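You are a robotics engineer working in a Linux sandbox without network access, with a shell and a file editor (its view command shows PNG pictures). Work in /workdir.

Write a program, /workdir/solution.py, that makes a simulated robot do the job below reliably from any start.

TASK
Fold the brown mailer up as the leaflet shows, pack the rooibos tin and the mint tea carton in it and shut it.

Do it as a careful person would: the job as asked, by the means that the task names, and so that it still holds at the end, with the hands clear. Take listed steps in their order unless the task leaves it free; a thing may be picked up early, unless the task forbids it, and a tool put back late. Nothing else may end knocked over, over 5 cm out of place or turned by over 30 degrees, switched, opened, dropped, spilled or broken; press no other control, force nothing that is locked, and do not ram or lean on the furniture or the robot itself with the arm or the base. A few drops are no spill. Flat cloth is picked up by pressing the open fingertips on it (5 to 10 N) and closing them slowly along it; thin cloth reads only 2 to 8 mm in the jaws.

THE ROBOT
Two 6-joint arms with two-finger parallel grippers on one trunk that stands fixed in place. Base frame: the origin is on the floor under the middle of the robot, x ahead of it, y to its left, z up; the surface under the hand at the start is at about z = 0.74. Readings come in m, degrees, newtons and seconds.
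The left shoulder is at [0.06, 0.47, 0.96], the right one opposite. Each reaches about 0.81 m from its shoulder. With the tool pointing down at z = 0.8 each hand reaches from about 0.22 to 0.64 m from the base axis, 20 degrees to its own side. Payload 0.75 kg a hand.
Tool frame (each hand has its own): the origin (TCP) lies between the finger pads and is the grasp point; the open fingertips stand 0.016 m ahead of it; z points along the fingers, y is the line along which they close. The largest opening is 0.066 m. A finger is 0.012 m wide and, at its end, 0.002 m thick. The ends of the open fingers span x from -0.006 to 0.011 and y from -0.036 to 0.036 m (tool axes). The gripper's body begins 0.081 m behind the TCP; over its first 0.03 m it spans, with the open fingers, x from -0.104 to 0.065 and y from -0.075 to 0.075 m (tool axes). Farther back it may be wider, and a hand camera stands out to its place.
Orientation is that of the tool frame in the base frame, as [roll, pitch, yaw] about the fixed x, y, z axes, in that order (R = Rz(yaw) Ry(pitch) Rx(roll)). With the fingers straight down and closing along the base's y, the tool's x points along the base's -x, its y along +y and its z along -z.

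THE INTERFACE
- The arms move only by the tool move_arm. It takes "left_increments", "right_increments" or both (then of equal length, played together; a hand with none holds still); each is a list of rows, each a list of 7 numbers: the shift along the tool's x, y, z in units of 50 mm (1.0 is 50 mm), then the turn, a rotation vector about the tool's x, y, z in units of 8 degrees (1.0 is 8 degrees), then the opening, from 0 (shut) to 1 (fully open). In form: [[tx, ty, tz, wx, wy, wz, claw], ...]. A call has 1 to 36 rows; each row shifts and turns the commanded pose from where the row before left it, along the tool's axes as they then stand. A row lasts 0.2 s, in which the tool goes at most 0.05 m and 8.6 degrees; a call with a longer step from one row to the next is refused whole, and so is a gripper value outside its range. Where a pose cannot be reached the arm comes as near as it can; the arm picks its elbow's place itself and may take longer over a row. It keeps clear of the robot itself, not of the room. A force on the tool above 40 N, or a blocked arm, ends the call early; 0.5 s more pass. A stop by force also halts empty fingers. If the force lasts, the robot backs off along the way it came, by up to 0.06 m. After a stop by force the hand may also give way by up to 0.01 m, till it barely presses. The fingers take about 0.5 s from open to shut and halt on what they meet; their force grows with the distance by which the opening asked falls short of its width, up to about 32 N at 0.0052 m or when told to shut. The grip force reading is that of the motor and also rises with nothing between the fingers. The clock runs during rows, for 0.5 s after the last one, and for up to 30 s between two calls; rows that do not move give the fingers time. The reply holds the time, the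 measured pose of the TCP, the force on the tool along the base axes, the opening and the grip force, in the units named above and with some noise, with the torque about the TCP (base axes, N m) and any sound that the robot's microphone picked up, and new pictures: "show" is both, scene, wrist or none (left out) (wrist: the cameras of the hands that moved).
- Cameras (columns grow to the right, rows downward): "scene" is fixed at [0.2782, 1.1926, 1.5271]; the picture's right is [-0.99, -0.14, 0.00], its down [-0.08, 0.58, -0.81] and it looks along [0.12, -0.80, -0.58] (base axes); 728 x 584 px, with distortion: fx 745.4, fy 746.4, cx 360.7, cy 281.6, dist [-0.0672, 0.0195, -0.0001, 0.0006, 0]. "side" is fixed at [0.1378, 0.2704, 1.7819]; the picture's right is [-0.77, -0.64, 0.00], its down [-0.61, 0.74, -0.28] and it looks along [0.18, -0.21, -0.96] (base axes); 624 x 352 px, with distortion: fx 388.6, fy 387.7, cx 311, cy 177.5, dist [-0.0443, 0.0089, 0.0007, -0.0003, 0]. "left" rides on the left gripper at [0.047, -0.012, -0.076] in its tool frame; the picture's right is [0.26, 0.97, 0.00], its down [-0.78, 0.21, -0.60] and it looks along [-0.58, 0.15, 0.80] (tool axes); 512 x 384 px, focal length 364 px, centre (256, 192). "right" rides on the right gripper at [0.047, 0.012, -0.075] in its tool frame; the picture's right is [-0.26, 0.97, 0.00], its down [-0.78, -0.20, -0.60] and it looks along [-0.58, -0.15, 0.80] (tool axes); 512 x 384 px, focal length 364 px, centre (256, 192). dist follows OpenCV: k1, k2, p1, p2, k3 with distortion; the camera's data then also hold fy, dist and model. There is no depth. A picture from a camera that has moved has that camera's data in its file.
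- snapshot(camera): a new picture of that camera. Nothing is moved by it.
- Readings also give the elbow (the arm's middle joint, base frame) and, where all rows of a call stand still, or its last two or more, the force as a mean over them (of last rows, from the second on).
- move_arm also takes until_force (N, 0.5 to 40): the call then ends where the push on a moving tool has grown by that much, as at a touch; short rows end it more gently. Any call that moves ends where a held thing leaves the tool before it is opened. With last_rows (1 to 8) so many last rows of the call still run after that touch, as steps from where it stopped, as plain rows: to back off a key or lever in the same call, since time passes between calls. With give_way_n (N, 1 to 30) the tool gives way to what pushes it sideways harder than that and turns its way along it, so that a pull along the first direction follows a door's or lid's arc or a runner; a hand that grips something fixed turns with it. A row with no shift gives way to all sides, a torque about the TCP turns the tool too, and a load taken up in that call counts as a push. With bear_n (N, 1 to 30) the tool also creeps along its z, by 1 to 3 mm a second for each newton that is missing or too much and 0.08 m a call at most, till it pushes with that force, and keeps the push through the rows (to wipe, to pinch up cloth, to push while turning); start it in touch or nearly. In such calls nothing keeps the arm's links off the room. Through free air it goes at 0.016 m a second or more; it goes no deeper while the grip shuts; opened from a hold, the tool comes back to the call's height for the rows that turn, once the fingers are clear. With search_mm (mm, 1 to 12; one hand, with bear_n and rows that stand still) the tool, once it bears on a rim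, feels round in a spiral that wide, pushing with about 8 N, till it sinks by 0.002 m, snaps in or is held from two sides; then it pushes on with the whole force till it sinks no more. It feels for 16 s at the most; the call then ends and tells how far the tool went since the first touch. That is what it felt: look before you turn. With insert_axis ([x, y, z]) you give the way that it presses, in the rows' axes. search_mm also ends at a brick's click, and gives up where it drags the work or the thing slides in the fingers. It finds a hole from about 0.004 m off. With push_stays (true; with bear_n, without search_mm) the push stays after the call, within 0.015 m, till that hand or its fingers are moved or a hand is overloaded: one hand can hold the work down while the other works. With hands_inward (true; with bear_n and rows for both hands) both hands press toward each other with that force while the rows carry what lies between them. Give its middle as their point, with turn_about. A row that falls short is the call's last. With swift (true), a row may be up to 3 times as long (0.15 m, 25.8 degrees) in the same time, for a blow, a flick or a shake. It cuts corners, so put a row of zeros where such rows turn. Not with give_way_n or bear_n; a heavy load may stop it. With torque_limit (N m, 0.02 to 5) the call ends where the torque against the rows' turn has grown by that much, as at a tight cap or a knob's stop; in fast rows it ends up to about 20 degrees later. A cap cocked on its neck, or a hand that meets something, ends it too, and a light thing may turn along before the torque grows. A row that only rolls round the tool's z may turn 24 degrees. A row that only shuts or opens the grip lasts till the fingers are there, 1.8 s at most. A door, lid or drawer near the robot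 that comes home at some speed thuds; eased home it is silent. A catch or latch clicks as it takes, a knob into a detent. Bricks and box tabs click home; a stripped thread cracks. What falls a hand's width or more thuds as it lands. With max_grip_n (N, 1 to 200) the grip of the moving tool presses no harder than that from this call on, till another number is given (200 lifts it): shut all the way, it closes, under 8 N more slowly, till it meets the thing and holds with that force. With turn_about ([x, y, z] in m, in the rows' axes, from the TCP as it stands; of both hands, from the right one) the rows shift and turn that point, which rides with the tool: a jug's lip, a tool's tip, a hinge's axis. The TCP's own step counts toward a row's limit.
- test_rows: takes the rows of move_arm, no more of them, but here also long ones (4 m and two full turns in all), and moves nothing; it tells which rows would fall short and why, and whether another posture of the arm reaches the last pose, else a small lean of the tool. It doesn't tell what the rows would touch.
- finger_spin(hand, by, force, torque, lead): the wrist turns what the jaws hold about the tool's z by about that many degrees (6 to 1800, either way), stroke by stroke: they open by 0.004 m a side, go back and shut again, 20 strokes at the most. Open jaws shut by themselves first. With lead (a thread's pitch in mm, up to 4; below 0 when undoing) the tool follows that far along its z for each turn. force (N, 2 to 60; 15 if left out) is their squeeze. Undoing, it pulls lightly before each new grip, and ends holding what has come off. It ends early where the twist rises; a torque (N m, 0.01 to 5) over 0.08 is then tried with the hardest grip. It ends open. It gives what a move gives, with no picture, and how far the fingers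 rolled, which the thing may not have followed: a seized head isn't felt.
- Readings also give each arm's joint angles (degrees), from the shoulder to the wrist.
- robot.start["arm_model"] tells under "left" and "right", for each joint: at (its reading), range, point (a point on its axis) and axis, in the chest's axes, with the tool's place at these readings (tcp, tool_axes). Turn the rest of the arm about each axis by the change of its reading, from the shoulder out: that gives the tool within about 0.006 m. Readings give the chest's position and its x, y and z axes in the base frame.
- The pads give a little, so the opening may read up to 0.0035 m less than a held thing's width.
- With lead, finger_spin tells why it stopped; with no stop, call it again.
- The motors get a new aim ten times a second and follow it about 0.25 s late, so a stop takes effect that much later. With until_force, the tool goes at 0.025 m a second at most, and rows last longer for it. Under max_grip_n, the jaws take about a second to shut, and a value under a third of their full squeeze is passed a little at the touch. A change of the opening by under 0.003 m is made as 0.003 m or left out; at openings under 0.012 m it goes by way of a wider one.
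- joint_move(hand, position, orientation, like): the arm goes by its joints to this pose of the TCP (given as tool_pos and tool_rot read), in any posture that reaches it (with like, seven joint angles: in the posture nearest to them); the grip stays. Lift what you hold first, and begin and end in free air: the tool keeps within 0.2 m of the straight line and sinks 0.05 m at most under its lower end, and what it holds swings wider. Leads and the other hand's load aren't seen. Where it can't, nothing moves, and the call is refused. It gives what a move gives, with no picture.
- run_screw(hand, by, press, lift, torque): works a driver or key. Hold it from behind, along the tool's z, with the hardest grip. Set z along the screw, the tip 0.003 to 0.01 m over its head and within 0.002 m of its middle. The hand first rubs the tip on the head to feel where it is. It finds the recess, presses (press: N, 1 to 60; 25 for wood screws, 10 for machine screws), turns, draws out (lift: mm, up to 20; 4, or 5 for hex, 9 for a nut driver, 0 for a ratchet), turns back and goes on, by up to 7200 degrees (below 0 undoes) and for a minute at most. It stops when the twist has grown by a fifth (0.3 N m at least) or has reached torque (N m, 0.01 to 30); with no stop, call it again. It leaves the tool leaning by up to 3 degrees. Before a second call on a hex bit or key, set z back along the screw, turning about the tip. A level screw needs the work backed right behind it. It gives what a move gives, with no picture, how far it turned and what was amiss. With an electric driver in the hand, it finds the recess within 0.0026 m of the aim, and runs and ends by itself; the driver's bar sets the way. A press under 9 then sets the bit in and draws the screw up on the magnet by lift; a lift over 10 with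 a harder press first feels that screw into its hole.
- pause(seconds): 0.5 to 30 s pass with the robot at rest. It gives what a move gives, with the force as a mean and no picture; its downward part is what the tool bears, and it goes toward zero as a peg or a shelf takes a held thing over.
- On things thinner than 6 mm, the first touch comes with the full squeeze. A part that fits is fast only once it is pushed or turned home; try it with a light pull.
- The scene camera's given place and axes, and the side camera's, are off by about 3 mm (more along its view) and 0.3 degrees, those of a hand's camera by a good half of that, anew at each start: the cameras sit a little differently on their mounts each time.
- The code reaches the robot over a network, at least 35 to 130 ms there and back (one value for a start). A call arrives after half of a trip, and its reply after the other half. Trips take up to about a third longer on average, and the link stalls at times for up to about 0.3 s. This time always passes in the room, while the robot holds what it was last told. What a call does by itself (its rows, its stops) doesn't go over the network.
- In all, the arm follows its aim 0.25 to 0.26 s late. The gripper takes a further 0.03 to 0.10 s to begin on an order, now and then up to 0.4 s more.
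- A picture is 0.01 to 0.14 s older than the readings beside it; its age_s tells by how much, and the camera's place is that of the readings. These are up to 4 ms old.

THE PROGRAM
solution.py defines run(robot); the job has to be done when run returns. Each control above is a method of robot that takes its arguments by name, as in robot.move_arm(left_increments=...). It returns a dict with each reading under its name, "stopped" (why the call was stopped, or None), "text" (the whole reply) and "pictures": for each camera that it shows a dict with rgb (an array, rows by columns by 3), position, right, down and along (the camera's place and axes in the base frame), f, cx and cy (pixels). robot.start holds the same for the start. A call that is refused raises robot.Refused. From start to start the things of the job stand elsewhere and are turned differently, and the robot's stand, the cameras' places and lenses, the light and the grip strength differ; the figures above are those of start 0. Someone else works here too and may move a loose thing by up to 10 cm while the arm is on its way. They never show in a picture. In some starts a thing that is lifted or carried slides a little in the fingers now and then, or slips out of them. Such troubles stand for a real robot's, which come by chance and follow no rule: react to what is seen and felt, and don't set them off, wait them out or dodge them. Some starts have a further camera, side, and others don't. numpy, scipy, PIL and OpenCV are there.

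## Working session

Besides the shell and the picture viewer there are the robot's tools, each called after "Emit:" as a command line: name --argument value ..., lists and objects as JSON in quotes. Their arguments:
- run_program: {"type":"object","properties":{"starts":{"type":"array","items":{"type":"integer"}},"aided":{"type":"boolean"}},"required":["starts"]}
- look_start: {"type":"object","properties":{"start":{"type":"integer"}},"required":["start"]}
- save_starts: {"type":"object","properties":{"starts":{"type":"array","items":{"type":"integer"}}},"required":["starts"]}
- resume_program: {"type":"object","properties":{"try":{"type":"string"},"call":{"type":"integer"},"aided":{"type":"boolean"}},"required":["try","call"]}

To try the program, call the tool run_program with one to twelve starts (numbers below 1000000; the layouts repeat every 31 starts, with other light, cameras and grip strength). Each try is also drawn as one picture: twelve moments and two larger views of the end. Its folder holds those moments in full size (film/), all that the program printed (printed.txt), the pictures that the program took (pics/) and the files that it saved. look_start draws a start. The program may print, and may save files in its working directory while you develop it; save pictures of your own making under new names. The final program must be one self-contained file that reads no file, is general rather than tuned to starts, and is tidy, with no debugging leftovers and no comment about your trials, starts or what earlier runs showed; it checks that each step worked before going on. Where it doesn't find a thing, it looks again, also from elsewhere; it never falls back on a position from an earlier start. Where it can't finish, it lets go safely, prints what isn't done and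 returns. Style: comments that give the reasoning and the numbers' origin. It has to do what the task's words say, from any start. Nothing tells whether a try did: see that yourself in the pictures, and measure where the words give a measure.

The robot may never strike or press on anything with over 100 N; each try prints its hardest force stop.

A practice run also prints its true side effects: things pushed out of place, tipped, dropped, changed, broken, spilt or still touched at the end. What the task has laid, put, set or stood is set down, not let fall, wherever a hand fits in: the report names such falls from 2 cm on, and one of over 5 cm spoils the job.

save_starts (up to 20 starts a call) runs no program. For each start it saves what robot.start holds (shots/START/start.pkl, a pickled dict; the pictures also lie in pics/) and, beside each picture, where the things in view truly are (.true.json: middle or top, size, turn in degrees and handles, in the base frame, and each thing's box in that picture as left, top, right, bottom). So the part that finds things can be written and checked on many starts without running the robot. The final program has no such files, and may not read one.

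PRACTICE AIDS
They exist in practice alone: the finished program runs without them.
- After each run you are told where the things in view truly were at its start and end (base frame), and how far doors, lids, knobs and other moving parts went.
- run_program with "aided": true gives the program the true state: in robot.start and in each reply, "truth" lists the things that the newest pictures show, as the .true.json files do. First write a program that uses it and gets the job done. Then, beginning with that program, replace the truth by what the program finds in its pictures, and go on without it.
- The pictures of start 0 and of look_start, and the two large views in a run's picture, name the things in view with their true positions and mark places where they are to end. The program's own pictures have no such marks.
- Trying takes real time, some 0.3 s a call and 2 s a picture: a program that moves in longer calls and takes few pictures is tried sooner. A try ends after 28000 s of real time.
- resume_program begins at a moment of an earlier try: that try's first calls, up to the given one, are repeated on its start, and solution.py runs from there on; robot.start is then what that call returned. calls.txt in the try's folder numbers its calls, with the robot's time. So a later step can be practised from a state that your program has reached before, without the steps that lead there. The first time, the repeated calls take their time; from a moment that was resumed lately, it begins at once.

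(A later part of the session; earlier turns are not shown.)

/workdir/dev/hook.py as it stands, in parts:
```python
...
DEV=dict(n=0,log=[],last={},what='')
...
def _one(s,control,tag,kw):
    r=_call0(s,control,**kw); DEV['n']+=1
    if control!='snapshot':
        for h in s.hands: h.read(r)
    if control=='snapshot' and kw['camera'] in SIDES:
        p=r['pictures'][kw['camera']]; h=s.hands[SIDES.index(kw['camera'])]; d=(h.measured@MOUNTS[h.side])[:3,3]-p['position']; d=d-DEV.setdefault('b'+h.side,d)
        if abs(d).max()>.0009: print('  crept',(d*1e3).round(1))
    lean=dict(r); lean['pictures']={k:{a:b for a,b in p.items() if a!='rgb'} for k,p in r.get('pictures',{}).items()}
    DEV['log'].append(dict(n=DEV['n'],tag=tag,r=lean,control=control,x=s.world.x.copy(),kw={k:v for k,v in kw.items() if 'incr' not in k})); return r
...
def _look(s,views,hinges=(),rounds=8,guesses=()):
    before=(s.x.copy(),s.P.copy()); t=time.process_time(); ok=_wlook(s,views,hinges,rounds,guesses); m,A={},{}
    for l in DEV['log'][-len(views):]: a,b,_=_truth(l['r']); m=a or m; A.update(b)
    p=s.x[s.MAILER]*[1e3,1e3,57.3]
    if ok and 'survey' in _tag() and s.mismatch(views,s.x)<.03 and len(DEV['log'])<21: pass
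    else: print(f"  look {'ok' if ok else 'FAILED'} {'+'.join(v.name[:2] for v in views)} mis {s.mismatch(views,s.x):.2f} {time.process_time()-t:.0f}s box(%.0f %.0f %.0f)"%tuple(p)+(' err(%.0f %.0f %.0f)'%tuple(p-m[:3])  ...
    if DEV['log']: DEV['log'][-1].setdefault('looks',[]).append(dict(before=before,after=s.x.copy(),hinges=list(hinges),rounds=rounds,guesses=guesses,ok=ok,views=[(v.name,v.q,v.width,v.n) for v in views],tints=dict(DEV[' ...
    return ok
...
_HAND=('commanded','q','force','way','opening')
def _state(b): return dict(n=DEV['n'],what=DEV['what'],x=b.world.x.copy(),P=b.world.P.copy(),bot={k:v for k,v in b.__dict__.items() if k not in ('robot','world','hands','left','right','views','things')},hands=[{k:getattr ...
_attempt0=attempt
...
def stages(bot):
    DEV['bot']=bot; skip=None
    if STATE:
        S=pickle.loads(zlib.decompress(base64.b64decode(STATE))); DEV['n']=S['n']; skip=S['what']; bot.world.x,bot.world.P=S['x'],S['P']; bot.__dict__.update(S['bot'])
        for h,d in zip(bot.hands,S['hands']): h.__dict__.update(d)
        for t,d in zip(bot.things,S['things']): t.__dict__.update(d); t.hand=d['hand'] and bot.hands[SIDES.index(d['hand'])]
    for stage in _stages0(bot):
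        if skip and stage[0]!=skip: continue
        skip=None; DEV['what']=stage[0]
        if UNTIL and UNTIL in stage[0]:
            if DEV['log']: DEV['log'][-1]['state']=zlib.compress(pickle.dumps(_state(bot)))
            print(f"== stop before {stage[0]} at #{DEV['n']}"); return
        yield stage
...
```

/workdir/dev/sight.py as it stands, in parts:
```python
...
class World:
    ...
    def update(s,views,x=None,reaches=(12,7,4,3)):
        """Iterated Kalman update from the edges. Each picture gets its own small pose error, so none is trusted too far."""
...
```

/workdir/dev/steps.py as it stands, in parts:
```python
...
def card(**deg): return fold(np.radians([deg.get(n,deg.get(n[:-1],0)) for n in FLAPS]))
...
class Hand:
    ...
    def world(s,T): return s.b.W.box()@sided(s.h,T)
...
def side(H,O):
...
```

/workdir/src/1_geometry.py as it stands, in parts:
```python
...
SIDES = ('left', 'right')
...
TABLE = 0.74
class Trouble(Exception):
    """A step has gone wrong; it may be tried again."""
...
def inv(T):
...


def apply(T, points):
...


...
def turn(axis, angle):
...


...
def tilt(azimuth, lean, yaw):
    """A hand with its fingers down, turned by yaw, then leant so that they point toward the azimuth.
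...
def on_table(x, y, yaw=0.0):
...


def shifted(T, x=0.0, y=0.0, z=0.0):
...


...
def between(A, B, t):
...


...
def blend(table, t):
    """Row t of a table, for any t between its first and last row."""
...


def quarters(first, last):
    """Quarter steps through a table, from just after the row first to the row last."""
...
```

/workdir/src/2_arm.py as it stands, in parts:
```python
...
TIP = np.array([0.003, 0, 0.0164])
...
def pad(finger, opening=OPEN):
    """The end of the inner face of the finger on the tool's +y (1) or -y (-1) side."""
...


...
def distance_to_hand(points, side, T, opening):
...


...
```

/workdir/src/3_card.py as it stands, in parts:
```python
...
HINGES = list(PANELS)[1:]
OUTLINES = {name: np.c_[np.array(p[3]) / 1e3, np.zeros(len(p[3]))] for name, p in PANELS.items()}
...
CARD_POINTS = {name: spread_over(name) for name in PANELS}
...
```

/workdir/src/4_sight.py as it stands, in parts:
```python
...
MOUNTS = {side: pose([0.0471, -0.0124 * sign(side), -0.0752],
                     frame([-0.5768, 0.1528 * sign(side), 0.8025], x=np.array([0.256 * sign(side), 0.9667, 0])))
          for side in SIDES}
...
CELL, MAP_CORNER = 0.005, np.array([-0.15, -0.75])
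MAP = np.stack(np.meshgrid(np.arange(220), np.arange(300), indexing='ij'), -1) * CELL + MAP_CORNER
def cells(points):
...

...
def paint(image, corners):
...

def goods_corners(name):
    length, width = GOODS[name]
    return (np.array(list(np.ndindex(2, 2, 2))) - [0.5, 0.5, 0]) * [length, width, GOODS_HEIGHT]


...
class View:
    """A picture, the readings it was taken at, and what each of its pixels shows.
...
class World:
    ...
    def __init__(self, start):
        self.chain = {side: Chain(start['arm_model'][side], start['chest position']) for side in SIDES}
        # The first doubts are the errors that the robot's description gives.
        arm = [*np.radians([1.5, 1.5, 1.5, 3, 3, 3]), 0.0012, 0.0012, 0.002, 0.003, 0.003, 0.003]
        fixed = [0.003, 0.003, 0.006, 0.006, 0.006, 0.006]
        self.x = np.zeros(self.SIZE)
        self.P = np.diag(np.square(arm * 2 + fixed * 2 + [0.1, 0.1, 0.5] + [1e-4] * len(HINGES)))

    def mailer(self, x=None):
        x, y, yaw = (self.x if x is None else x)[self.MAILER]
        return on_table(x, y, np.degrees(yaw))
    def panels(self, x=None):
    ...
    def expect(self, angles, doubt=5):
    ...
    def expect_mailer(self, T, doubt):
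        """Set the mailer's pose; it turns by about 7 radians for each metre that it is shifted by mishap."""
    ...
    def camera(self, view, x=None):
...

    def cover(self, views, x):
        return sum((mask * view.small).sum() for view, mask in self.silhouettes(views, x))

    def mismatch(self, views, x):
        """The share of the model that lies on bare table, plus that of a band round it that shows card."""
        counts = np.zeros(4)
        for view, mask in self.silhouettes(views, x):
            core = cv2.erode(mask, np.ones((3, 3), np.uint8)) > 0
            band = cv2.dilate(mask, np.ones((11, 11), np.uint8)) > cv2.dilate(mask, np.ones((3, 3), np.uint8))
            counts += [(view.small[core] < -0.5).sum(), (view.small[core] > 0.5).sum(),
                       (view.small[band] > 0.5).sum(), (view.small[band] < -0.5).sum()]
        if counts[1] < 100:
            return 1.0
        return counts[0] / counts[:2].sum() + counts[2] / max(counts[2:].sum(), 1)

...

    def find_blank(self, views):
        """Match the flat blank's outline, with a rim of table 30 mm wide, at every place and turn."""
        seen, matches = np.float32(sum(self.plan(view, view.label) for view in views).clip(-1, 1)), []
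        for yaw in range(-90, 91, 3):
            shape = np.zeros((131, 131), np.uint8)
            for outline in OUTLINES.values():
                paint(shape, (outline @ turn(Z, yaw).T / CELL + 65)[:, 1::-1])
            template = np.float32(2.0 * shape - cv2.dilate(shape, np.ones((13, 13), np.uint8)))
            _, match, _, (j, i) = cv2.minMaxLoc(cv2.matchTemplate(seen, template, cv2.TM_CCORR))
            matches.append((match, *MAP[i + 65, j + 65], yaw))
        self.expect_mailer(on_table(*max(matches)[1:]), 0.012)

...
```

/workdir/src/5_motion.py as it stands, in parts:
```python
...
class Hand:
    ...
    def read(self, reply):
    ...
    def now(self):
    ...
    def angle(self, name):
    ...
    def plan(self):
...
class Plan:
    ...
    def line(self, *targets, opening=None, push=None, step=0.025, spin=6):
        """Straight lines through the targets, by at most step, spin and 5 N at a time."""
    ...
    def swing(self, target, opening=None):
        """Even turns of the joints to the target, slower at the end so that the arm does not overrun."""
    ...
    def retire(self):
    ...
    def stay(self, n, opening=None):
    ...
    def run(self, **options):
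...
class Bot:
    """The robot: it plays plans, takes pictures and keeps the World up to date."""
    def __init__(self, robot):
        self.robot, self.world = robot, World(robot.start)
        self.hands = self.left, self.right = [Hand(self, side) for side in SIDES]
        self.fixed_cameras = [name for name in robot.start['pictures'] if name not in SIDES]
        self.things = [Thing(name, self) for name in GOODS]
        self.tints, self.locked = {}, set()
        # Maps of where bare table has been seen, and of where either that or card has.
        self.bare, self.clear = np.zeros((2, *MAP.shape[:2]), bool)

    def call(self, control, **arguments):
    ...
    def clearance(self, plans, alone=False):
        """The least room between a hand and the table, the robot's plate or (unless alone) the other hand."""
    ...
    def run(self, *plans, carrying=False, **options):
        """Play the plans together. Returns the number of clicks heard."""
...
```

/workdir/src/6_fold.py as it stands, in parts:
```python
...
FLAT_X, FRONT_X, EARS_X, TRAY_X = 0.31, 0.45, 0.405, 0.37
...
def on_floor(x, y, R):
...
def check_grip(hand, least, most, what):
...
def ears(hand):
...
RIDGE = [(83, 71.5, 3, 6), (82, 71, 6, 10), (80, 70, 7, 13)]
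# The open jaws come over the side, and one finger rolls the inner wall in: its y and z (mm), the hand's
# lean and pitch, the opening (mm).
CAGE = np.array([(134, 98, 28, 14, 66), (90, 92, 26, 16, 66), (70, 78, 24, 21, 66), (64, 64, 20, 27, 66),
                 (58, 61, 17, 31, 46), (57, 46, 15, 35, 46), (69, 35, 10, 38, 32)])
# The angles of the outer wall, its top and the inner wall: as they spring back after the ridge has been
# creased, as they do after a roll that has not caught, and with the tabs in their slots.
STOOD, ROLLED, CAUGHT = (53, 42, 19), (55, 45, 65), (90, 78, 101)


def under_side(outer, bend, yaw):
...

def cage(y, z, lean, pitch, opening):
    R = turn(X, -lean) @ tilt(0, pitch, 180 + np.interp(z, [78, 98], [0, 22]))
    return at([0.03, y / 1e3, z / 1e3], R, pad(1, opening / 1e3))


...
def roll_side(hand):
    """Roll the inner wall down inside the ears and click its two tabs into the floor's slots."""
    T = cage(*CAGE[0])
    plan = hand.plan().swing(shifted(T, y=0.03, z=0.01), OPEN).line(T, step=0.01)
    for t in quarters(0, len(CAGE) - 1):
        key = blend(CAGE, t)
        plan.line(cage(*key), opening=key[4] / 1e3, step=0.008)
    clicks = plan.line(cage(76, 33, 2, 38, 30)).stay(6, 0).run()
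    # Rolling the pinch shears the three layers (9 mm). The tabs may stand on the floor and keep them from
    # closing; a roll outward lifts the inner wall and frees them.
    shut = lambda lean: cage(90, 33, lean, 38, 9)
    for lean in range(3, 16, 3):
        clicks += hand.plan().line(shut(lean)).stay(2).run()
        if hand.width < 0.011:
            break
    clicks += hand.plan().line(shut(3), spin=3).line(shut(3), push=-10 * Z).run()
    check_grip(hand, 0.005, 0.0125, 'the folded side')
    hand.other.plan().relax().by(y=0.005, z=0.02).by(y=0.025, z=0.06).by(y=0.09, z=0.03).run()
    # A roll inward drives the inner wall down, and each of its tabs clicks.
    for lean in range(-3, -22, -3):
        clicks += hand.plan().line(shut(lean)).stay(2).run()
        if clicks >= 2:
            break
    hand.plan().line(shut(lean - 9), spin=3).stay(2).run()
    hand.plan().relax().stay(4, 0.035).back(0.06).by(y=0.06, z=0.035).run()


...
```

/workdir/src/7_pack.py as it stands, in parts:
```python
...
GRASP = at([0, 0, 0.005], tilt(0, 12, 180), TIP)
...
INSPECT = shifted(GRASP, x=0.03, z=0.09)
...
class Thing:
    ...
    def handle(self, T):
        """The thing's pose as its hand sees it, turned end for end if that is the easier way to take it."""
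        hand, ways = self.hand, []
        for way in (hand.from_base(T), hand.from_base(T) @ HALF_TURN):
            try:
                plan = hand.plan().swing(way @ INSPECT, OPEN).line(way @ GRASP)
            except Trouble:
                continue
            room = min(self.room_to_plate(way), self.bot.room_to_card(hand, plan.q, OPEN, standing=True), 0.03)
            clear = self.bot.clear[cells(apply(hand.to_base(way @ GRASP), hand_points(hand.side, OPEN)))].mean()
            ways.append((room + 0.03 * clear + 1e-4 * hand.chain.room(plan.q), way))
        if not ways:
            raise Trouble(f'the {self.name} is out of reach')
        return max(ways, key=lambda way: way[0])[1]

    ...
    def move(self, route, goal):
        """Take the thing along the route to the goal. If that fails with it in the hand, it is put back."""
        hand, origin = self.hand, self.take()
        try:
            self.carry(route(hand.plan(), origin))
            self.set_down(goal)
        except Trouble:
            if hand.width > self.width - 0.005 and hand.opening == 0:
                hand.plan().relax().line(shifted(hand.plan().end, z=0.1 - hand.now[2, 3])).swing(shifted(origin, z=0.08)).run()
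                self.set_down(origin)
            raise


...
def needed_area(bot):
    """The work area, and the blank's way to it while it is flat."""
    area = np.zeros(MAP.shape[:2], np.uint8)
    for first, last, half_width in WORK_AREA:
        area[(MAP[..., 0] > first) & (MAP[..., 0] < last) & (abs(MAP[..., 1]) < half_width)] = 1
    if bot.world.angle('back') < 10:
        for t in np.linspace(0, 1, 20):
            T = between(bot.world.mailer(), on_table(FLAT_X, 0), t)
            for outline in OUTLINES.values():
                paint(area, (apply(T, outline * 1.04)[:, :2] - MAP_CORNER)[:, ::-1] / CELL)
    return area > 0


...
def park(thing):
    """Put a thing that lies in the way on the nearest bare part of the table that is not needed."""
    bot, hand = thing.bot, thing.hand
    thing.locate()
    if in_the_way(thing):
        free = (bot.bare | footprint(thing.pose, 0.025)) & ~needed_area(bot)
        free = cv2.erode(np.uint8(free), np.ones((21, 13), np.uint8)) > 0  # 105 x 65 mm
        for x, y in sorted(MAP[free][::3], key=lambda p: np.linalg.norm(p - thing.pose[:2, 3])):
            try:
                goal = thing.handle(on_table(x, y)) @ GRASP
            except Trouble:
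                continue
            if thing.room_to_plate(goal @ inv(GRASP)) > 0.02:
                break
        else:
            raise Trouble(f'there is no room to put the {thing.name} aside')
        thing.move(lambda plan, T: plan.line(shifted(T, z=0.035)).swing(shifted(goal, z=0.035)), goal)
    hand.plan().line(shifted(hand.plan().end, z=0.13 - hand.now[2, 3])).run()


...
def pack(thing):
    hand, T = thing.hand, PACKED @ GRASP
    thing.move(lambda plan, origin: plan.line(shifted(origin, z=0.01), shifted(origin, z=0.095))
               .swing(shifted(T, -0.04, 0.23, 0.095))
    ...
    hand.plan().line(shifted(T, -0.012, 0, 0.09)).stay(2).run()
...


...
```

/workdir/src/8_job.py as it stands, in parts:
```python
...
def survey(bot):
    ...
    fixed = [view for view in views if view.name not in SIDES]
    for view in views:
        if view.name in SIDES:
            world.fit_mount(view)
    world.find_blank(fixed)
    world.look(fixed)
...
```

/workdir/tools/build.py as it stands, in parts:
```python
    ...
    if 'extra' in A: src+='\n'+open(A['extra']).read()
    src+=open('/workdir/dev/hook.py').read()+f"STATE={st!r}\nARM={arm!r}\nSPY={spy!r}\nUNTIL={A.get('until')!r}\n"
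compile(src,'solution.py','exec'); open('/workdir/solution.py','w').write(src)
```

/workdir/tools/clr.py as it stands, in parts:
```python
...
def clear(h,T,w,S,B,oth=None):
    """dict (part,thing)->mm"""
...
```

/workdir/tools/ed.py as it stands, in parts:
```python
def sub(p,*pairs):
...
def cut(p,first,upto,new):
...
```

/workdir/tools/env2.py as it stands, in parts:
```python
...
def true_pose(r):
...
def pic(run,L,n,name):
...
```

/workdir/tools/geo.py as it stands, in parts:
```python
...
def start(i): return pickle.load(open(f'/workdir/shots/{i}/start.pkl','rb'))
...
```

```bash
cd /workdir && ls runs | tail -8; cat tools/s.sh; grep -n "==" runs/083_start12*/out.txt; sed -n '/== roll the right/,$p' runs/083_start12*/out.txt | grep -v crept | cut -c1-190 | head -90
```

```text
079_start2
080_start2
081_start2
082_start2
083_start12
083_start26
083_start30
083_start7
# s.sh RUNPREFIX [grep-pattern] : short summaries
for R in /workdir/runs/$1*; do echo "## $(basename $R)"; grep -E "${2:-^==|trouble|done|EXC|ODD|FAILED|real}" $R/out.txt | cut -c1-${3:-170}; done
1:== find the mailer from #0 t=0
15:== raise the back wall from #26 t=31
56:== lift the front wall from #78 t=191
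81:== raise the front wall from #112 t=274
92:== fold the left ears in from #124 t=331
118:== fold the right ears in from #159 t=404
130:== roll the right wall in from #172 t=452
160:== roll the left wall in from #208 t=547
183:== roll the left wall in from #232 t=634
194:== roll the left wall in from #242 t=669
216:== roll the left wall in from #265 t=726
228:== roll the left wall in from #277 t=766
== roll the right wall in from #172 t=452
#173 slide<side_wall l -0 197 89 w65.5 r 0 199 87 w65.9
  look ok le+ri+sc mis 0.00 1s box(405 -0 1) err(0 -1 0)
#177 slide<side_wall l -2 197 20 w65.5 r 1 201 19 w65.5
#178 slide<side_wall l -39 198 50 w65.5 r -44 198 48 e 5 -0 -1 w65.9 | box(375 2 0)
#179 watch<slide l 0 248 121 w65.5 r 0 250 119 w65.9
  look ok le+ri+sc mis 0.03 1s box(375 1 0) err(0 -1 0)
#183 side_wall l -11 45 18 e -3 -1 -1 w0.0
#184 stand_side<side_wall r -15 204 48 e 0 1 -3 w65.9
#185 pry<stand_side r -13 195 20 w65.9
#186 pry<stand_side r -15 197 77 w65.9 | box(374 4 1) Rinner=21
  look ok ri mis 0.00 0s box(373 5 1) err(-1 1 -0) Router=-1/0 Rtop=6/-1 Rinner=13/21
#188 stand_side<side_wall r -5 206 68 w0.0 | Rinner=38 Rtop=8 Router=14
#189 stand_side<side_wall r -9 94 77 w62.0 | Rtop=85 Rinner=20 Router=91 Rfear=110
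#190 stand_side<side_wall r -11 153 115 w62.0 | Rinner=23 Rtop=50 Router=52 Rfear=99
#191 stand_side<side_wall r -3 248 120 w65.9
  look ok ri+sc mis 0.00 1s box(374 5 1) err(0 1 -0) Router=51 Rtop=48/50 Rinner=24/23
#194 roll_side<side_wall r 20 86 66 w51.5 | Rtop=72 Rinner=37 Rbear=116 Router=85
#195 roll_side<side_wall r 19 93 41 w8.2 | Rbear=90 Rinner=108 Router=90 Rfear=90 front=87 back=89 ODD {'stopped in row 12 (right hand)': 'the held thing left the tool; the commanded pose is
#196 roll_side<side_wall l -11 44 18 e -4 2 -1 w0.0 r 19 92 41 w8.2
#197 roll_side<side_wall r 17 93 41 w8.6
#198 roll_side<side_wall r 17 93 41 w8.6
#199 roll_side<side_wall l -6 161 130 w0.0 | box(373 5 0) TILT2
#200 roll_side<side_wall r 16 93 41 e -1 -1 -3 w8.6 | box(372 4 1) Rinner=105 Rtop=75
#201 roll_side<side_wall r 16 93 41 e -1 -0 -3 w9.0 | Rinner=102 Rtop=78
#202 roll_side<side_wall r 16 93 41 e -1 -0 -4 w9.7 ODD {'heard': 'click, click'}
#203 roll_side<side_wall r 16 89 43 w14.0 | box(373 8 0) Rinner=100 Rtop=81
#204 roll_side<side_wall r -20 135 126 w35.1 | box(374 10 0)
#205 watch l 4 250 121 w65.9 r -3 249 120 w65.9
  look ok le+ri+sc mis 0.02 2s box(375 8 0) err(1 -2 0) Rfear=98/90 Rbear=100/90 Router=90/90 Rtop=81/80 Rinner=95/99
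== roll the left wall in from #208 t=547
#209 side_wall r -10 46 18 w0.0
#210 stand_side<side_wall l -14 202 51 w65.9
#211 pry<stand_side l -15 196 20 w65.9 | box(374 8 0)
#212 pry<stand_side l -15 197 78 w65.9 | Linner=18 Ltop=2
  look ok le mis 0.00 0s box(375 5 0) err(1 -2 0) Louter=1/0 Ltop=5/2 Linner=14/18
#214 stand_side<side_wall l -6 205 70 w0.0 | Linner=33 Ltop=11 Louter=15
#215 stand_side<side_wall l -11 94 78 w61.6 | Ltop=76 Linner=25 Louter=91
#216 stand_side<side_wall l -11 154 117 w61.6 | Linner=20 Ltop=51 Louter=51
#217 stand_side<side_wall l -2 249 121 w65.5
  look ok le+sc mis 0.04 1s box(375 5 0) err(1 -2 0) Louter=51 Ltop=48/51 Linner=22/20
#220 roll_side<side_wall l 20 88 67 w51.1 | Linner=30 Ltop=79 Louter=80
#221 roll_side<side_wall l 20 90 47 e 2 -2 3 w18.7 | box(374 6 0) Lbear=92 Linner=62 Louter=90 Ltop=98 Lfear=91
#222 roll_side<side_wall l 20 93 49 e 2 -2 5 w12.9 | Linner=95 Ltop=76
#223 roll_side<side_wall l 20 95 49 e 2 -1 6 w9.4 | Linner=110 Ltop=69
#224 roll_side<side_wall l 20 96 49 e 2 0 5 w8.6 | Ltop=72 ODD {'stopped in row 3 (left hand)': 'the force on the tool passed its limit at 40 N (the readings are from after the stop); the co
trouble: stopped in row 3 (left hand): the force on the tool passed its limit at 40 N (the readings are from after the stop); the commanded pose is now the measured one
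#225 withdraw l 20 96 49 w8.6 r -11 46 19 w0.0
#226 withdraw l 20 95 49 w28.5 | box(374 12 0) Lbear=89 Linner=82 Ltop=69
#227 withdraw l 1 250 120 w28.5 | box(369 -2 3) Lfear=89 Ltop=56 Linner=60
#228 withdraw r -4 249 121 w0.0 | Louter=52
#229 watch l 0 250 119 w65.9 r -4 249 119 w65.9
  look ok le+ri+sc mis 0.02 2s box(370 -3 3) err(1 -1 0) Lfear=98/89 Louter=53/52 Ltop=54/56 Linner=62/60
== roll the left wall in from #232 t=634
#233 side_wall r -10 47 18 w0.0
#234 roll_side<side_wall l 22 76 85 w45.6 | box(372 -5 1) Louter=90
#235 roll_side<side_wall l 22 74 85 e 4 -17 41 w46.4 | Lbear=98 Lfear=98 ODD {'stopped in row 5 (left hand)': 'the force on the tool passed its limit at 40 N (the readings are from after the
trouble: stopped in row 5 (left hand): the force on the tool passed its limit at 40 N (the readings are from after the stop); the commanded pose is now the measured one
#236 withdraw l 23 76 84 w0.0 r -7 50 20 w0.0 | box(378 -21 -1) Louter=52
#237 withdraw l 11 249 116 e -3 -1 -4 w0.0
#238 withdraw r -15 248 121 w0.0
#239 watch l 12 249 119 w65.9 r -13 249 122 w65.9
  look ok le+ri+sc mis 0.04 2s box(378 -22 -1) err(0 -1 0) Louter=53/52 Ltop=52/56 Linner=63/59
  look ok le+ri+sc mis 0.04 2s box(378 -22 -1) err(0 -1 0) Lbear=92/97 Louter=53/52 Ltop=53/56 Linner=62/59
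== roll the left wall in from #242 t=669
#243 side_wall r -9 46 18 w0.0
#244 roll_side<side_wall l 21 89 68 w51.5 | box(381 -26 -4) Linner=63 Ltop=52 Louter=72 Lbear=115
#245 roll_side<side_wall l 19 76 68 e 2 -15 24 w32.8 | Ltop=-15 Linner=130 Louter=91 Lbear=123 Lfear=105
#246 roll_side<side_wall l 19 78 68 e 2 -17 24 w30.8 | Lbear=121
#247 roll_side<side_wall l 19 80 68 e 2 -16 24 w27.7 | Linner=132 Lbear=119
#248 roll_side<side_wall l 19 82 68 e 2 -14 25 w25.0 | Ltop=-18 Linner=135 Lbear=116
#249 roll_side<side_wall l 20 84 68 e 2 -13 25 w22.6 LF(-10 1 29) | Linner=138 Lbear=114 Lfear=108
#250 roll_side<side_wall l 20 85 69 e 2 -12 26 w21.1 LF(-12 5 30) | Lbear=112
#251 roll_side<side_wall l 21 87 67 e 3 -8 23 w10.9 LF(-2 4 29) | Ltop=15 Lbear=90 Lfear=90
#252 roll_side<side_wall r -8 163 129 w0.0 | Ltop=37 Linner=130
#253 roll_side<side_wall l 21 87 64 e 3 -7 20 w8.6 LF(-7 13 26) | Ltop=50 Linner=126
#254 roll_side<side_wall l 20 87 63 e 3 -6 19 w8.2 | Ltop=56 Linner=122
#255 roll_side<side_wall l 21 86 63 e 3 -6 18 w8.6 LF(-6 13 25) | Ltop=59 Linner=120
#256 roll_side<side_wall l 21 86 63 e 3 -6 18 w9.4
#257 roll_side<side_wall l 21 86 62 e 3 -6 17 w10.1
#258 roll_side<side_wall l 21 85 62 e 3 -6 17 w10.9 LF(-8 16 24)
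#259 roll_side<side_wall l 20 85 61 e 3 -5 16 w12.1
#260 roll_side<side_wall l 21 84 60 e 3 -5 15 w15.2 LF(-8 17 25)
#261 roll_side<side_wall l -20 123 122 w35.1 | box(372 -30 2) Linner=83 Ltop=18 Louter=43
#262 watch l -5 250 119 w65.9 r 2 248 121 w65.9
  look ok le+ri+sc mis 0.03 2s box(373 -31 2) err(1 -1 -0) Louter=43/43 Ltop=36/18 Linner=66/83
== roll the left wall in from #265 t=726
#266 side_wall r -8 46 18 w0.0 | box(375 -31 4)
#267 roll_side<side_wall l 28 94 74 w47.6 LF(-11 26 19) | box(378 -37 0) Linner=6 Ltop=112 Lbear=141 Lfear=135
#268 roll_side<side_wall l 16 90 43 w0.0 | Linner=77 Lbear=118 Louter=23 Lfear=117 Ltop=89
```

```bash
cd /workdir && cat tools/ed.py; cat tools/env2.py; cat tools/lk.py; cat tools/dry2.py | head -80; cat tools/dryall.sh
```

```text
def sub(p,*pairs):
    p='/workdir/'+p; s=open(p).read()
    for a,b in pairs:
        assert s.count(a)==1,(p,a,s.count(a)); s=s.replace(a,b)
    open(p,'w').write(s)
def cut(p,first,upto,new):
    p='/workdir/'+p; s=open(p).read(); assert s.count(first)==1,(first,s.count(first)); a=s.index(first); b=s.index(upto,a+1) if upto else len(s)
    open(p,'w').write(s[:a]+new+s[b:])
import sys,glob,pickle,time; sys.path.insert(0,'/workdir/tools')
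for f in sorted(glob.glob('/workdir/src/[1-8]_*.py')): exec(compile(open(f).read(),f,'exec'))
from geo import truth,start
np.set_printoptions(precision=3,suppress=True,linewidth=200)
def load(run): return pickle.load(open(glob.glob(f'/workdir/runs/{run}*')[0]+'/log.pkl','rb'))
def mkviews(W,r,tints,names=None):
    return [View(n,p,tints,*((W.chain[n].ik(read_pose(r,n),np.radians(r[n+'_joint angles'])[Chain.JOINTS]),r[n+'_gripper_width']) if n in SIDES else ())) for n,p in r['pictures'].items() if names is None or n in names]
TRUE={'front wall':'front','back wall':'back','lid':'lid','lid flap':'tuck','tuck flap':'tuck'}
for _s in SIDES: TRUE.update({f'{_s} front ear':_s+' front ear',f'{_s} back ear':_s+' back ear',f'{_s} lid wing':_s+' wing',f'{_s} outer wall':_s+' outer',f'{_s} wall top':_s+' top',f'{_s} inner wall':_s+' inner'})
def true_angles(r): return {TRUE[t['name'][13:]]:t['now'] for t in r.get('truth',[]) if 'now' in t and t['name'][13:] in TRUE}
def true_pose(r):
    m={t['name']:t for t in r.get('truth',[])}.get('brown mailer')
    return None if m is None else np.array([*m['centre'][:2],np.radians(m['yaw']+90)])
def overlay(W,v,zoom=1.,x=None,gamma=.8):
    im=cv2.resize((255*(v.picture['rgb'][...,::-1]/255.)**gamma).astype(np.uint8),None,fx=zoom,fy=zoom,interpolation=cv2.INTER_CUBIC)
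    P,k,u,n=W.edges(v,W.x if x is None else x); e,ok=v.find_edges(u,n,3)
    for p,g in zip(u,ok&(abs(e)<1.3)): cv2.circle(im,tuple(np.int32(((p+.5)*zoom-.5)*8)),8,(0,255,0) if g else (0,0,255),-1,cv2.LINE_AA,3)
    return im
def sheet(ims,cols=3,path='/workdir/tmp/v.png'):
    h,w=ims[0].shape[:2]; ims=[cv2.resize(i,(w,h),interpolation=cv2.INTER_AREA) for i in ims]; ims+=[ims[0]*0]*(-len(ims)%cols); cv2.imwrite(path,np.vstack([np.hstack(ims[i:i+cols]) for i in range(0,len(ims),cols)]))
def rundir(run): return glob.glob(f'/workdir/runs/{run}*')[0]
def startno(run): return int(rundir(run).split('start')[1].split('_')[0])
def picfile(run,L,n,name):
    F=sorted(glob.glob(rundir(run)+f'/pics/*_{name}.png'),key=lambda f:int(f.split('/')[-1].split('_')[0])); N=[l['n'] for l in L if name in l['r']['pictures']]
    return F[N.index(n)-len(N)] if n else F[0]
def pic(run,L,n,name):
    p=dict([l for l in L if l['n']==n][0]['r']['pictures'][name]); p['rgb']=cv2.imread(picfile(run,L,n,name))[...,::-1].copy(); return p
def getlook(run,n,k=0,L=None):
    """world (state before), views, look record"""
    L=L or load(run); l=[l for l in L if l['n']>=n and 'looks' in l][0]; lk=l['looks'][k]
    W=World(start(startno(run)%31)); W.x,W.P=lk['before'][0].copy(),lk['before'][1].copy()
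    V=[View(name,pic(run,L,m,name),dict(lk['tints']),q,w) for name,q,w,m in lk['views']]
    A={}
    for e in L:
        if l['n']-len(V)<e['n']<=l['n']: A.update(true_angles(e['r']))
    lk['true']=A; lk['n']=l['n']; return W,V,lk
# lk.py RUN CALL [k] : overlay of the look's result
exec(open('/workdir/tools/env2.py').read())
W,V,lk=getlook(sys.argv[1],int(sys.argv[2]),int(sys.argv[3]) if len(sys.argv)>3 else 0)
print(lk['n'],lk['hinges'],{h:(round(W.angle(h)),round(np.degrees(lk['after'][W.slot(h)])),lk['true'].get(h)) for h in HINGES if abs(np.degrees(lk['after'][W.slot(h)])-lk['true'].get(h,999))>4 and (h in lk['true'] or h in lk['hinges'])})
sheet([overlay(W,v,1.25,lk['after']) for v in V],2)
# dry run of src against a perfect fake robot. usage: dry2.py starts [v]
exec(open('/workdir/tools/env2.py').read())
import inspect
VERB='v' in sys.argv; LIM=.014 if 'c' in sys.argv else .003; SW=np.full(MAP.shape[:2],1.); CUR={}
def tag():
    return '/'.join(f'{f.function}:{f.lineno}' for f in inspect.stack()[2:5] if f.function not in ('run','attempt','<lambda>','<module>','frun'))
def frun(s,*plans,carrying=False,**kw):
    c=s.clearance(plans); t=tag()
    if c<-.002: raise Trouble(f'collide {t} {c*1e3:.0f}')
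    CUR['time']+=.2*max(len(p.steps) for p in plans)+.7
    for p in plans:
        h=p.hand; Q=np.degrees([x[0] for x in p.steps]); jump=np.abs(np.diff(np.vstack([np.degrees(h.q),Q]),axis=0)).max(); room=min(h.chain.room(x[0]) for x in p.steps)
        card=min(s.room_to_card(h,q,w,True) for q,w,_ in p.steps) if VERB else 1
        if not any(k in t for k in ('take','carry','set_down','park','locate','move:','draw_out')):
            for q,w,_ in p.steps:
                P=apply(h.true_pose(q),hand_points(h.side,w)); np.minimum.at(SW,cells(P),P[:,2]-TABLE)
        h.commands(p.steps); h.reading=h.q.copy(); h.width=max(h.opening,.008); h.measured=h.chain.fk(h.q); h.moment=np.zeros(3)
        P=[apply(h.true_pose(q),hand_points(h.side,w)) for q,w,_ in p.steps]; pl=min(map(distance_to_plate,P)); tb=min(x[:BODY_POINTS,2].min() for x in P)-TABLE
        J=np.degrees([np.minimum(x[0]-h.chain.limits[:,0],h.chain.limits[:,1]-x[0]) for x in p.steps]).min(0).argmin()
        if VERB or c<LIM or jump>16 or room<LIM*700: print(f'plate {pl*1e3:.0f} table {tb*1e3:.0f} j{J}','   ',t,h.side[0],len(p.steps),'q',*Q[-1].round().astype(int),'|q5| %.0f jump %.0f room %.0f clr %.0f card %.0f'%(np.abs(Q[:,4]).min(),jump,room,c*1e3,min(card,1)*1e3))
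    return 2
Bot.run=frun; Bot.snap=lambda s,c:[]
def flook(s,*o,cameras=None): s.world.expect(o[0] if o else {}); CUR['pics']+=3
Bot.look=flook; Thing.follow=lambda s,v:None; check_grip=lambda *a:None
Thing.sight=lambda s,views,floor=TABLE: s.pose if s.pose is not None else CUR[s.name]
_find=World.find_blank; World.find_blank=lambda s,v:_find(s,v) if v else None
_look=World.look; World.look=lambda s,v,*a:True if not v else _look(s,v,*a)
_survey=survey
def survey(bot):
    try: _survey(bot)
    except Trouble as e:
        if 'clearly' not in str(e): raise
    for n,p in bot.robot.start['pictures'].items():
        v=bot.view(n,p); bot.bare|=bot.world.plan(v,v.table)>.5; bot.clear|=bot.world.plan(v,v.table|v.card)>.5
    for t,h in zip(bot.things,bot.hands): t.hand=h; t.pose=CUR[t.name]
    if not VERB: bot.bare=cv2.morphologyEx(np.uint8(bot.bare),cv2.MORPH_CLOSE,np.ones((3,3)))>0
_sd=Thing.set_down
def sd(s,T): _sd(s,T); CUR[s.name]=s.pose; print('  ',s.name,'->',s.pose[:2,3].round(3),round(np.degrees(np.arctan2(s.pose[1,0],s.pose[0,0])))) if s.bot.world.angle('back')<10 else 0
Thing.set_down=sd
_do=Thing.draw_out
def do(s): _do(s); CUR[s.name]=s.pose; print('  ',s.name,'drawn')
Thing.draw_out=do
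if len(sys.argv)>1:
  for k in eval(sys.argv[1]):
    T=truth(k); print('start',k); CUR.update(time=0,pics=0)
    for n in GOODS: CUR[n]=on_table(*T[n]['centre'][:2],T[n]['yaw'])
    class R: start=start(k); Refused=KeyError
    run(R); print('   time',round(CUR['time']),'pics',CUR['pics'],flush=True)
  np.save('/workdir/tmp/swept.npy',SW)
cd /workdir; export OPENBLAS_NUM_THREADS=1
(python3 tools/dry2.py "range(0,16)" > tmp/d1.txt 2>&1 &  python3 tools/dry2.py "range(16,31)" > tmp/d2.txt 2>&1; wait); cat tmp/d1.txt tmp/d2.txt | cut -c1-150 | uniq | tr '\n' '~' | sed 's/~   time[^~]*//g; s/~done[^~]*/ OK/g; s/~   rooibos tin/ tin/g; s/~   mint tea carton/ mint/g' | tr '~' '\n'
```

```bash
cd /workdir && cat > tmp/e.py <<'EOF'
exec(open('/workdir/tools/ed.py').read())
sub('src/4_sight.py',
("""        self.P = np.diag(np.square(arm * 2 + fixed * 2 + [0.1, 0.1, 0.5] + [1e-4] * len(HINGES)))
""","""        self.P = np.diag(np.square(arm * 2 + fixed * 2 + [0.1, 0.1, 0.5] + [1e-4] * len(HINGES)))
        # Maps of where bare table has been seen, and of where either that or the flat blank has.
        self.bare, self.clear = np.zeros((2, *MAP.shape[:2]), bool)
"""),
("""        \"\"\"The share of the model that lies on bare table, plus that of a band round it that shows card.\"\"\"
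""","""        \"\"\"The share of the model that lies on bare table, plus that of a band round it that shows card.

        The floor and wooden things are as brown as card, so the band counts only over the clear table.
        \"\"\"
"""),
("""            band = cv2.dilate(mask, np.ones((11, 11), np.uint8)) > cv2.dilate(mask, np.ones((3, 3), np.uint8))
""","""            band = cv2.dilate(mask, np.ones((11, 11), np.uint8)) > cv2.dilate(mask, np.ones((3, 3), np.uint8))
            band &= self.over_clear_table(view, x)
"""),
("""    def cover(self, views, x):
""","""    def over_clear_table(self, view, x):
        f, cx, cy = (view.picture[key] / 4 for key in ('f', 'cx', 'cy'))
        from_map = [(0, CELL, MAP_CORNER[0]), (CELL, 0, MAP_CORNER[1]), (0, 0, TABLE), (0, 0, 1)]
        to_view = [(f, 0, cx - 0.5), (0, f, cy - 0.5), (0, 0, 1)] @ inv(self.camera(view, x))[:3] @ from_map
        inner = cv2.erode(np.uint8(self.clear), np.ones((5, 5), np.uint8))
        return cv2.warpPerspective(inner, to_view, view.small.shape[::-1], flags=cv2.INTER_NEAREST) > 0

    def cover(self, views, x):
"""),
("""    def find_blank(self, views):
""","""    def map_table(self, views):
        blank = np.zeros(MAP.shape[:2], np.uint8)
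        paint_blank(blank, self.mailer())
        for view in views:
            self.bare |= self.plan(view, view.table) > 0.5
        self.clear = cv2.morphologyEx(blank | self.bare, cv2.MORPH_CLOSE, np.ones((5, 5), np.uint8)) > 0

    def find_blank(self, views):
"""),
("""def goods_corners(name):
""","""def paint_blank(image, T, scale=1.0):
    \"\"\"Draw the flat blank on a map of the table.\"\"\"
    for outline in OUTLINES.values():
        paint(image, (apply(T, outline * scale)[:, :2] - MAP_CORNER)[:, ::-1] / CELL)


def goods_corners(name):
"""),
("""            for outline in OUTLINES.values():
                paint(shape, (outline @ turn(Z, yaw).T / CELL + 65)[:, 1::-1])
""","""            paint_blank(shape, on_table(*MAP[65, 65], yaw))
"""))
sub('src/5_motion.py',
("""        # Maps of where bare table has been seen, and of where either that or card has.
        self.bare, self.clear = np.zeros((2, *MAP.shape[:2]), bool)
""",""))
sub('src/8_job.py',
("""    for view in views:
        bot.bare |= world.plan(view, view.table) > 0.5
        bot.clear |= world.plan(view, view.table | view.card) > 0.5
""","""    world.map_table(views)
"""))
sub('src/7_pack.py',
("self.bot.clear[cells(","self.bot.world.clear[cells("),
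("(bot.bare | footprint","(bot.world.bare | footprint"),
("""            T = between(bot.world.mailer(), on_table(FLAT_X, 0), t)
            for outline in OUTLINES.values():
                paint(area, (apply(T, outline * 1.04)[:, :2] - MAP_CORNER)[:, ::-1] / CELL)
""","""            paint_blank(area, between(bot.world.mailer(), on_table(FLAT_X, 0), t), 1.04)
"""),
("""    hand.plan().line(shifted(hand.plan().end, z=0.13 - hand.now[2, 3])).run()
""","""        hand.plan().line(goal @ inv(GRASP) @ INSPECT).run()
"""),
("shifted(origin, z=0.01), shifted(origin, z=0.095))","shifted(origin, z=0.01), shifted(origin, z=0.035))"),
(""".swing(shifted(origin, z=0.08)).run()""",""".swing(shifted(origin, z=0.035)).run()"""))
sub('src/6_fold.py',
("""# The angles of the outer wall, its top and the inner wall: as they spring""",
"""# After a roll that has not caught, the inner wall lies level on the ears. The other finger then has to
# stand the outer wall up first, while this one keeps above the inner wall's edge.
CAGE_AGAIN = np.vstack([(112, 85, 38, 16, 66), (84, 81, 36, 21, 66), (62, 78, 32, 27, 66), (47, 75, 29, 29, 66),
                        (55, 61, 17, 31, 50), CAGE[-2:]])
# The angles of the outer wall, its top and the inner wall: as they spring"""),
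("""    T = cage(*CAGE[0])
""","""    way = CAGE if hand.angle('top') + hand.angle('inner') < 90 else CAGE_AGAIN
    T = cage(*way[0])
"""),
("""    for t in quarters(0, len(CAGE) - 1):
        key = blend(CAGE, t)
""","""    for t in quarters(0, len(way) - 1):
        key = blend(way, t)
"""),
("""    shut = lambda lean: cage(90, 33, lean, 38, 9)
    for lean in range(3, 16, 3):
        clicks += hand.plan().line(shut(lean)).stay(2).run()
        if hand.width < 0.011:
            break
    clicks += hand.plan().line(shut(3), spin=3).line(shut(3), push=-10 * Z).run()
    check_grip(hand, 0.005, 0.0125, 'the folded side')
""","""    shut = lambda lean: cage(90, height * 1e3, lean, 38, 9)
    for lean in range(3, 16, 3):
        height = max(apply(hand.now, TIP)[2] - 0.001, 0.033)  # the jaws may have shut higher up than planned
        clicks += hand.plan().line(shut(lean)).stay(2).run()
        if hand.width < 0.011:
            break
    if hand.width > 0.0125 or height > 0.046:
        raise Trouble('the inner wall has not gone down inside the ears')
    clicks += hand.plan().line(shut(3), spin=3).line(shut(3), push=-10 * Z).run()
"""),
("np.interp(z, [78, 98], [0, 22])","np.interp(y, [70, 134], [0, 22])"))
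sub('tools/dry2.py',("""    for n,p in bot.robot.start['pictures'].items():
        v=bot.view(n,p); bot.bare|=bot.world.plan(v,v.table)>.5; bot.clear|=bot.world.plan(v,v.table|v.card)>.5
""","""    bot.world.map_table([bot.view(n,p) for n,p in bot.robot.start['pictures'].items()])
"""),("bot.bare=cv2.morphologyEx(np.uint8(bot.bare)","bot.world.bare=cv2.morphologyEx(np.uint8(bot.world.bare)"))
sub('dev/hook.py',("""    if control=='snapshot' and kw['camera'] in SIDES:
        p=r['pictures'][kw['camera']]; h=s.hands[SIDES.index(kw['camera'])]; d=(h.measured@MOUNTS[h.side])[:3,3]-p['position']; d=d-DEV.setdefault('b'+h.side,d)
        if abs(d).max()>.0009: print('  crept',(d*1e3).round(1))
""",""),
("P=b.world.P.copy(),bot=","P=b.world.P.copy(),maps=(b.world.bare,b.world.clear),bot="),
("bot.__dict__.update(S['bot'])","bot.__dict__.update(S['bot']); bot.world.bare,bot.world.clear=S.get('maps') or (S['bot']['bare'],S['bot']['clear'])"),
("    if DEV['log']: DEV['log'][-1].setdefault('looks',[]).append(dict(","    if DEV['log']: DEV['log'][-1].setdefault('looks',[]).append(dict(clear=np.packbits(s.clear),"))
sub('tools/env2.py',("    V=[View(name,pic(run","    if 'clear' in lk: W.clear=np.unpackbits(lk['clear'])[:W.clear.size].reshape(W.clear.shape)>0\n    V=[View(name,pic(run"))
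EOF
python3 tmp/e.py && python3 - <<'EOF'
exec(open('/workdir/tools/env2.py').read())
# old vs new yaw in cage
for t in quarters(-0.25,2.5):
    k=blend(CAGE,t); print(t,np.round(k,0),round(np.interp(k[1],[78,98],[0,22]),1),round(np.interp(k[0],[70,134],[0,22]),1))
EOF
```

```text
0.0 [134.  98.  28.  14.  66.] 22.0 22.0
0.25 [123.  96.  28.  14.  66.] 20.4 18.2
0.5 [112.  95.  27.  15.  66.] 18.7 14.4
0.75 [101.  94.  26.  16.  66.] 17.0 10.7
1.0 [90. 92. 26. 16. 66.] 15.4 6.9
1.25 [85. 88. 26. 17. 66.] 11.6 5.2
1.5 [80. 85. 25. 18. 66.] 7.7 3.4
1.75 [75. 82. 24. 20. 66.] 3.9 1.7
2.0 [70. 78. 24. 21. 66.] 0.0 0.0
2.25 [68. 74. 23. 22. 66.] 0.0 0.0
2.5 [67. 71. 22. 24. 66.] 0.0 0.0
```

```bash
cd /workdir && cat > tmp/e.py <<'EOF'
exec(open('/workdir/tools/ed.py').read())
cut('src/6_fold.py',"# The open jaws come over the side, and one finger","# The angles of the outer wall, its top",
"""# The open jaws come over the side, and one finger rolls the inner wall in: its y and z (mm), the hand's
# lean, pitch and yaw, the opening (mm).
CAGE = np.array([(134, 98, 28, 14, 22, 66), (90, 92, 26, 16, 15, 66), (70, 78, 24, 21, 0, 66), (64, 64, 20, 27, 0, 66),
                 (58, 61, 17, 31, 0, 46), (57, 46, 15, 35, 0, 46), (69, 35, 10, 38, 0, 32)])
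# After a roll that has not caught, the inner wall lies level on the ears. The other finger then has to
# stand the outer wall up first, while this one keeps above the inner wall's edge.
CAGE_AGAIN = np.vstack([(112, 85, 38, 16, 20, 66), (84, 81, 36, 20, 10, 66), (62, 78, 32, 25, 0, 66),
                        (47, 75, 29, 28, 0, 66), (55, 61, 17, 31, 0, 50), CAGE[-2:]])
""")
sub('src/6_fold.py',("def cage(y, z, lean, pitch, opening):","def cage(y, z, lean, pitch, yaw, opening):"),
("180 + np.interp(y, [70, 134], [0, 22])","180 + yaw"),("opening=key[4] / 1e3","opening=key[-1] / 1e3"),
("cage(76, 33, 2, 38, 30)","cage(76, 33, 2, 38, 0, 30)"),("lean, 38, 9)","lean, 38, 0, 9)"))
EOF
python3 tmp/e.py && cat > tmp/t.py <<'EOF'
exec(open('/workdir/tools/env2.py').read())
class R: start=start(12); Refused=KeyError
b=Bot(R); W=b.world; W.expect_mailer(on_table(.372,0),.001)
W.expect({'front':88,'back':88,**{f'{s} {e} ear':95 for s in SIDES for e in('front','back')}})
def room(h,q,w,names):
    card=np.vstack([apply(T,CARD_POINTS[n]) for n,T in W.panels().items() if any(k in n for k in names)]); return distance_to_hand(card,h.side,h.true_pose(q),w)*1e3
for h in b.hands:
  for way in (CAGE,CAGE_AGAIN):
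    o=h.other; T=on_floor(-0.005,0.042,tilt(-90,14,180)); o.q=o.plan().swing(T).q; o.opening=0
    h.q=h.plan().retire().q
    for k in way:
        T=cage(*k); p=h.plan().swing(T,k[-1]/1e3); p.steps=p.steps[-1:]
        print(h.side[0],k,'outer pad',(apply(T,pad(-1,k[-1]/1e3))*1e3).round(),'q',np.degrees(p.q).round(),'room %.0f clr %.0f lid %.0f back %.0f'%(h.chain.room(p.q),b.clearance([p])*1e3,room(h,p.q,p.opening,('lid','wing','tuck')),room(h,p.q,p.opening,('back',))))
EOF
python3 tmp/t.py
```

```text
l [134  98  28  14  22  66] outer pad [  6. 185.  64.] q [  38.   17.  120.   43.   18. -155.] room 20 clr 68 lid 12 back 54
l [90 92 26 16 15 66] outer pad [ 14. 145.  60.] q [  44.   22.  114.   23.   16. -138.] room 37 clr 42 lid 13 back 29
l [70 78 24 21  0 66] outer pad [ 30. 130.  51.] q [  48.   25.  111.   -3.   12. -125.] room 45 clr 36 lid 12 back 17
l [64 64 20 27  0 66] outer pad [ 30. 126.  41.] q [ 52.  28. 110. -46.  14. -81.] room 42 clr 27 lid 13 back 15
l [58 61 17 31  0 46] outer pad [ 30. 102.  48.] q [ 56.  30. 107. -56.  20. -70.] room 40 clr 14 lid 15 back 7
l [57 46 15 35  0 46] outer pad [ 30. 101.  34.] q [ 58.  33. 107. -70.  24. -56.] room 37 clr 7 lid 20 back 7
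l [69 35 10 38  0 32] outer pad [ 30. 101.  29.] q [ 60.  35. 105. -71.  29. -55.] room 35 clr 6 lid 24 back 7
l [112  85  38  16  20  66] outer pad [  8. 157.  42.] q [ 38.  23. 123.  99.  18. 150.] room 25 clr 59 lid 12 back 32
l [84 81 36 20 10 66] outer pad [ 19. 134.  40.] q [ 43.  25. 119. 111.  10. 132.] room 43 clr 43 lid 14 back 17Traceback (most recent call last):
  File "/workdir/tmp/t.py", line 12, in <module>
    T=cage(*k); p=h.plan().swing(T,k[-1]/1e3); p.steps=p.steps[-1:]
                  ~~~~~~~~~~~~~~^^^^^^^^^^^^^
  File "/workdir/src/5_motion.py", line 140, in swing
    change = self.reaching(T, chain.posture(T)) - start
             ~~~~~~~~~~~~~^^^^^^^^^^^^^^^^^^^^^
  File "/workdir/src/5_motion.py", line 121, in reaching
    raise Trouble(f'the {self.hand.side} hand cannot reach {T[:3, 3].round(3)}')
Trouble: the left hand cannot reach [0.392 0.097 0.812]
```

```bash
cd /workdir && cat > tmp/e.py <<'EOF'
exec(open('/workdir/tools/ed.py').read())
cut('src/6_fold.py',"CAGE_AGAIN = np.vstack","# The angles of the outer wall, its top",
"""CAGE_AGAIN = np.vstack([(112, 79, 28, 14, 20, 66), (80, 77, 28, 17, 12, 66), (60, 74, 24, 22, 0, 66),
                        (44, 70, 20, 27, 0, 66), (55, 61, 17, 31, 0, 50), CAGE[-2:]])
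""")
EOF
python3 tmp/e.py; sed -i 's/for way in (CAGE,CAGE_AGAIN)/for way in (CAGE_AGAIN,)/' tmp/t.py; python3 tmp/t.py; sh tools/dryall.sh | grep -v OK
```

```text
l [112  79  28  14  20  66] outer pad [  8. 164.  45.] q [  40.   22.  118.   45.   16. -157.] room 18 clr 60 lid 11 back 27
l [80 77 28 17 12 66] outer pad [ 17. 135.  43.] q [  45.   25.  114.   34.   12. -151.] room 24 clr 43 lid 13 back 18
l [60 74 24 22  0 66] outer pad [ 30. 120.  47.] q [  49.   27.  110.  -11.   12. -116.] room 43 clr 28 lid 7 back 15
l [44 70 20 27  0 66] outer pad [ 30. 106.  47.] q [ 54.  29. 106. -41.  17. -85.] room 41 clr 13 lid 14 back 10
l [55 61 17 31  0 50] outer pad [ 30. 103.  46.] q [ 56.  30. 107. -56.  20. -70.] room 40 clr 13 lid 15 back 8
l [57 46 15 35  0 46] outer pad [ 30. 101.  34.] q [ 58.  33. 107. -70.  24. -56.] room 37 clr 7 lid 20 back 7
l [69 35 10 38  0 32] outer pad [ 30. 101.  29.] q [ 60.  35. 105. -71.  29. -55.] room 35 clr 6 lid 24 back 7
r [112  79  28  14  20  66] outer pad [  8. 164.  45.] q [  40.   22.  118.   45.   16. -157.] room 18 clr 60 lid 11 back 27
r [80 77 28 17 12 66] outer pad [ 17. 135.  43.] q [  45.   25.  114.   34.   12. -151.] room 24 clr 43 lid 13 back 18
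r [60 74 24 22  0 66] outer pad [ 30. 120.  47.] q [  49.   27.  110.  -11.   11. -116.] room 43 clr 28 lid 7 back 15
r [44 70 20 27  0 66] outer pad [ 30. 106.  47.] q [ 54.  29. 106. -41.  17. -85.] room 41 clr 13 lid 14 back 10
r [55 61 17 31  0 50] outer pad [ 30. 103.  46.] q [ 56.  30. 107. -56.  20. -70.] room 40 clr 13 lid 15 back 8
r [57 46 15 35  0 46] outer pad [ 30. 101.  34.] q [ 58.  33. 107. -70.  24. -56.] room 37 clr 7 lid 20 back 7
r [69 35 10 38  0 32] outer pad [ 30. 101.  29.] q [ 60.  35. 106. -71.  29. -55.] room 35 clr 6 lid 24 back 7
```

```bash
cd /workdir && sed -i 's/(60, 74, 24, 22, 0, 66)/(60, 74, 24, 24, 0, 66)/' src/6_fold.py && python3 tools/build.py resume=083_start12:232 until=pack spy=roll_side:9
```

```text
(no output)
```

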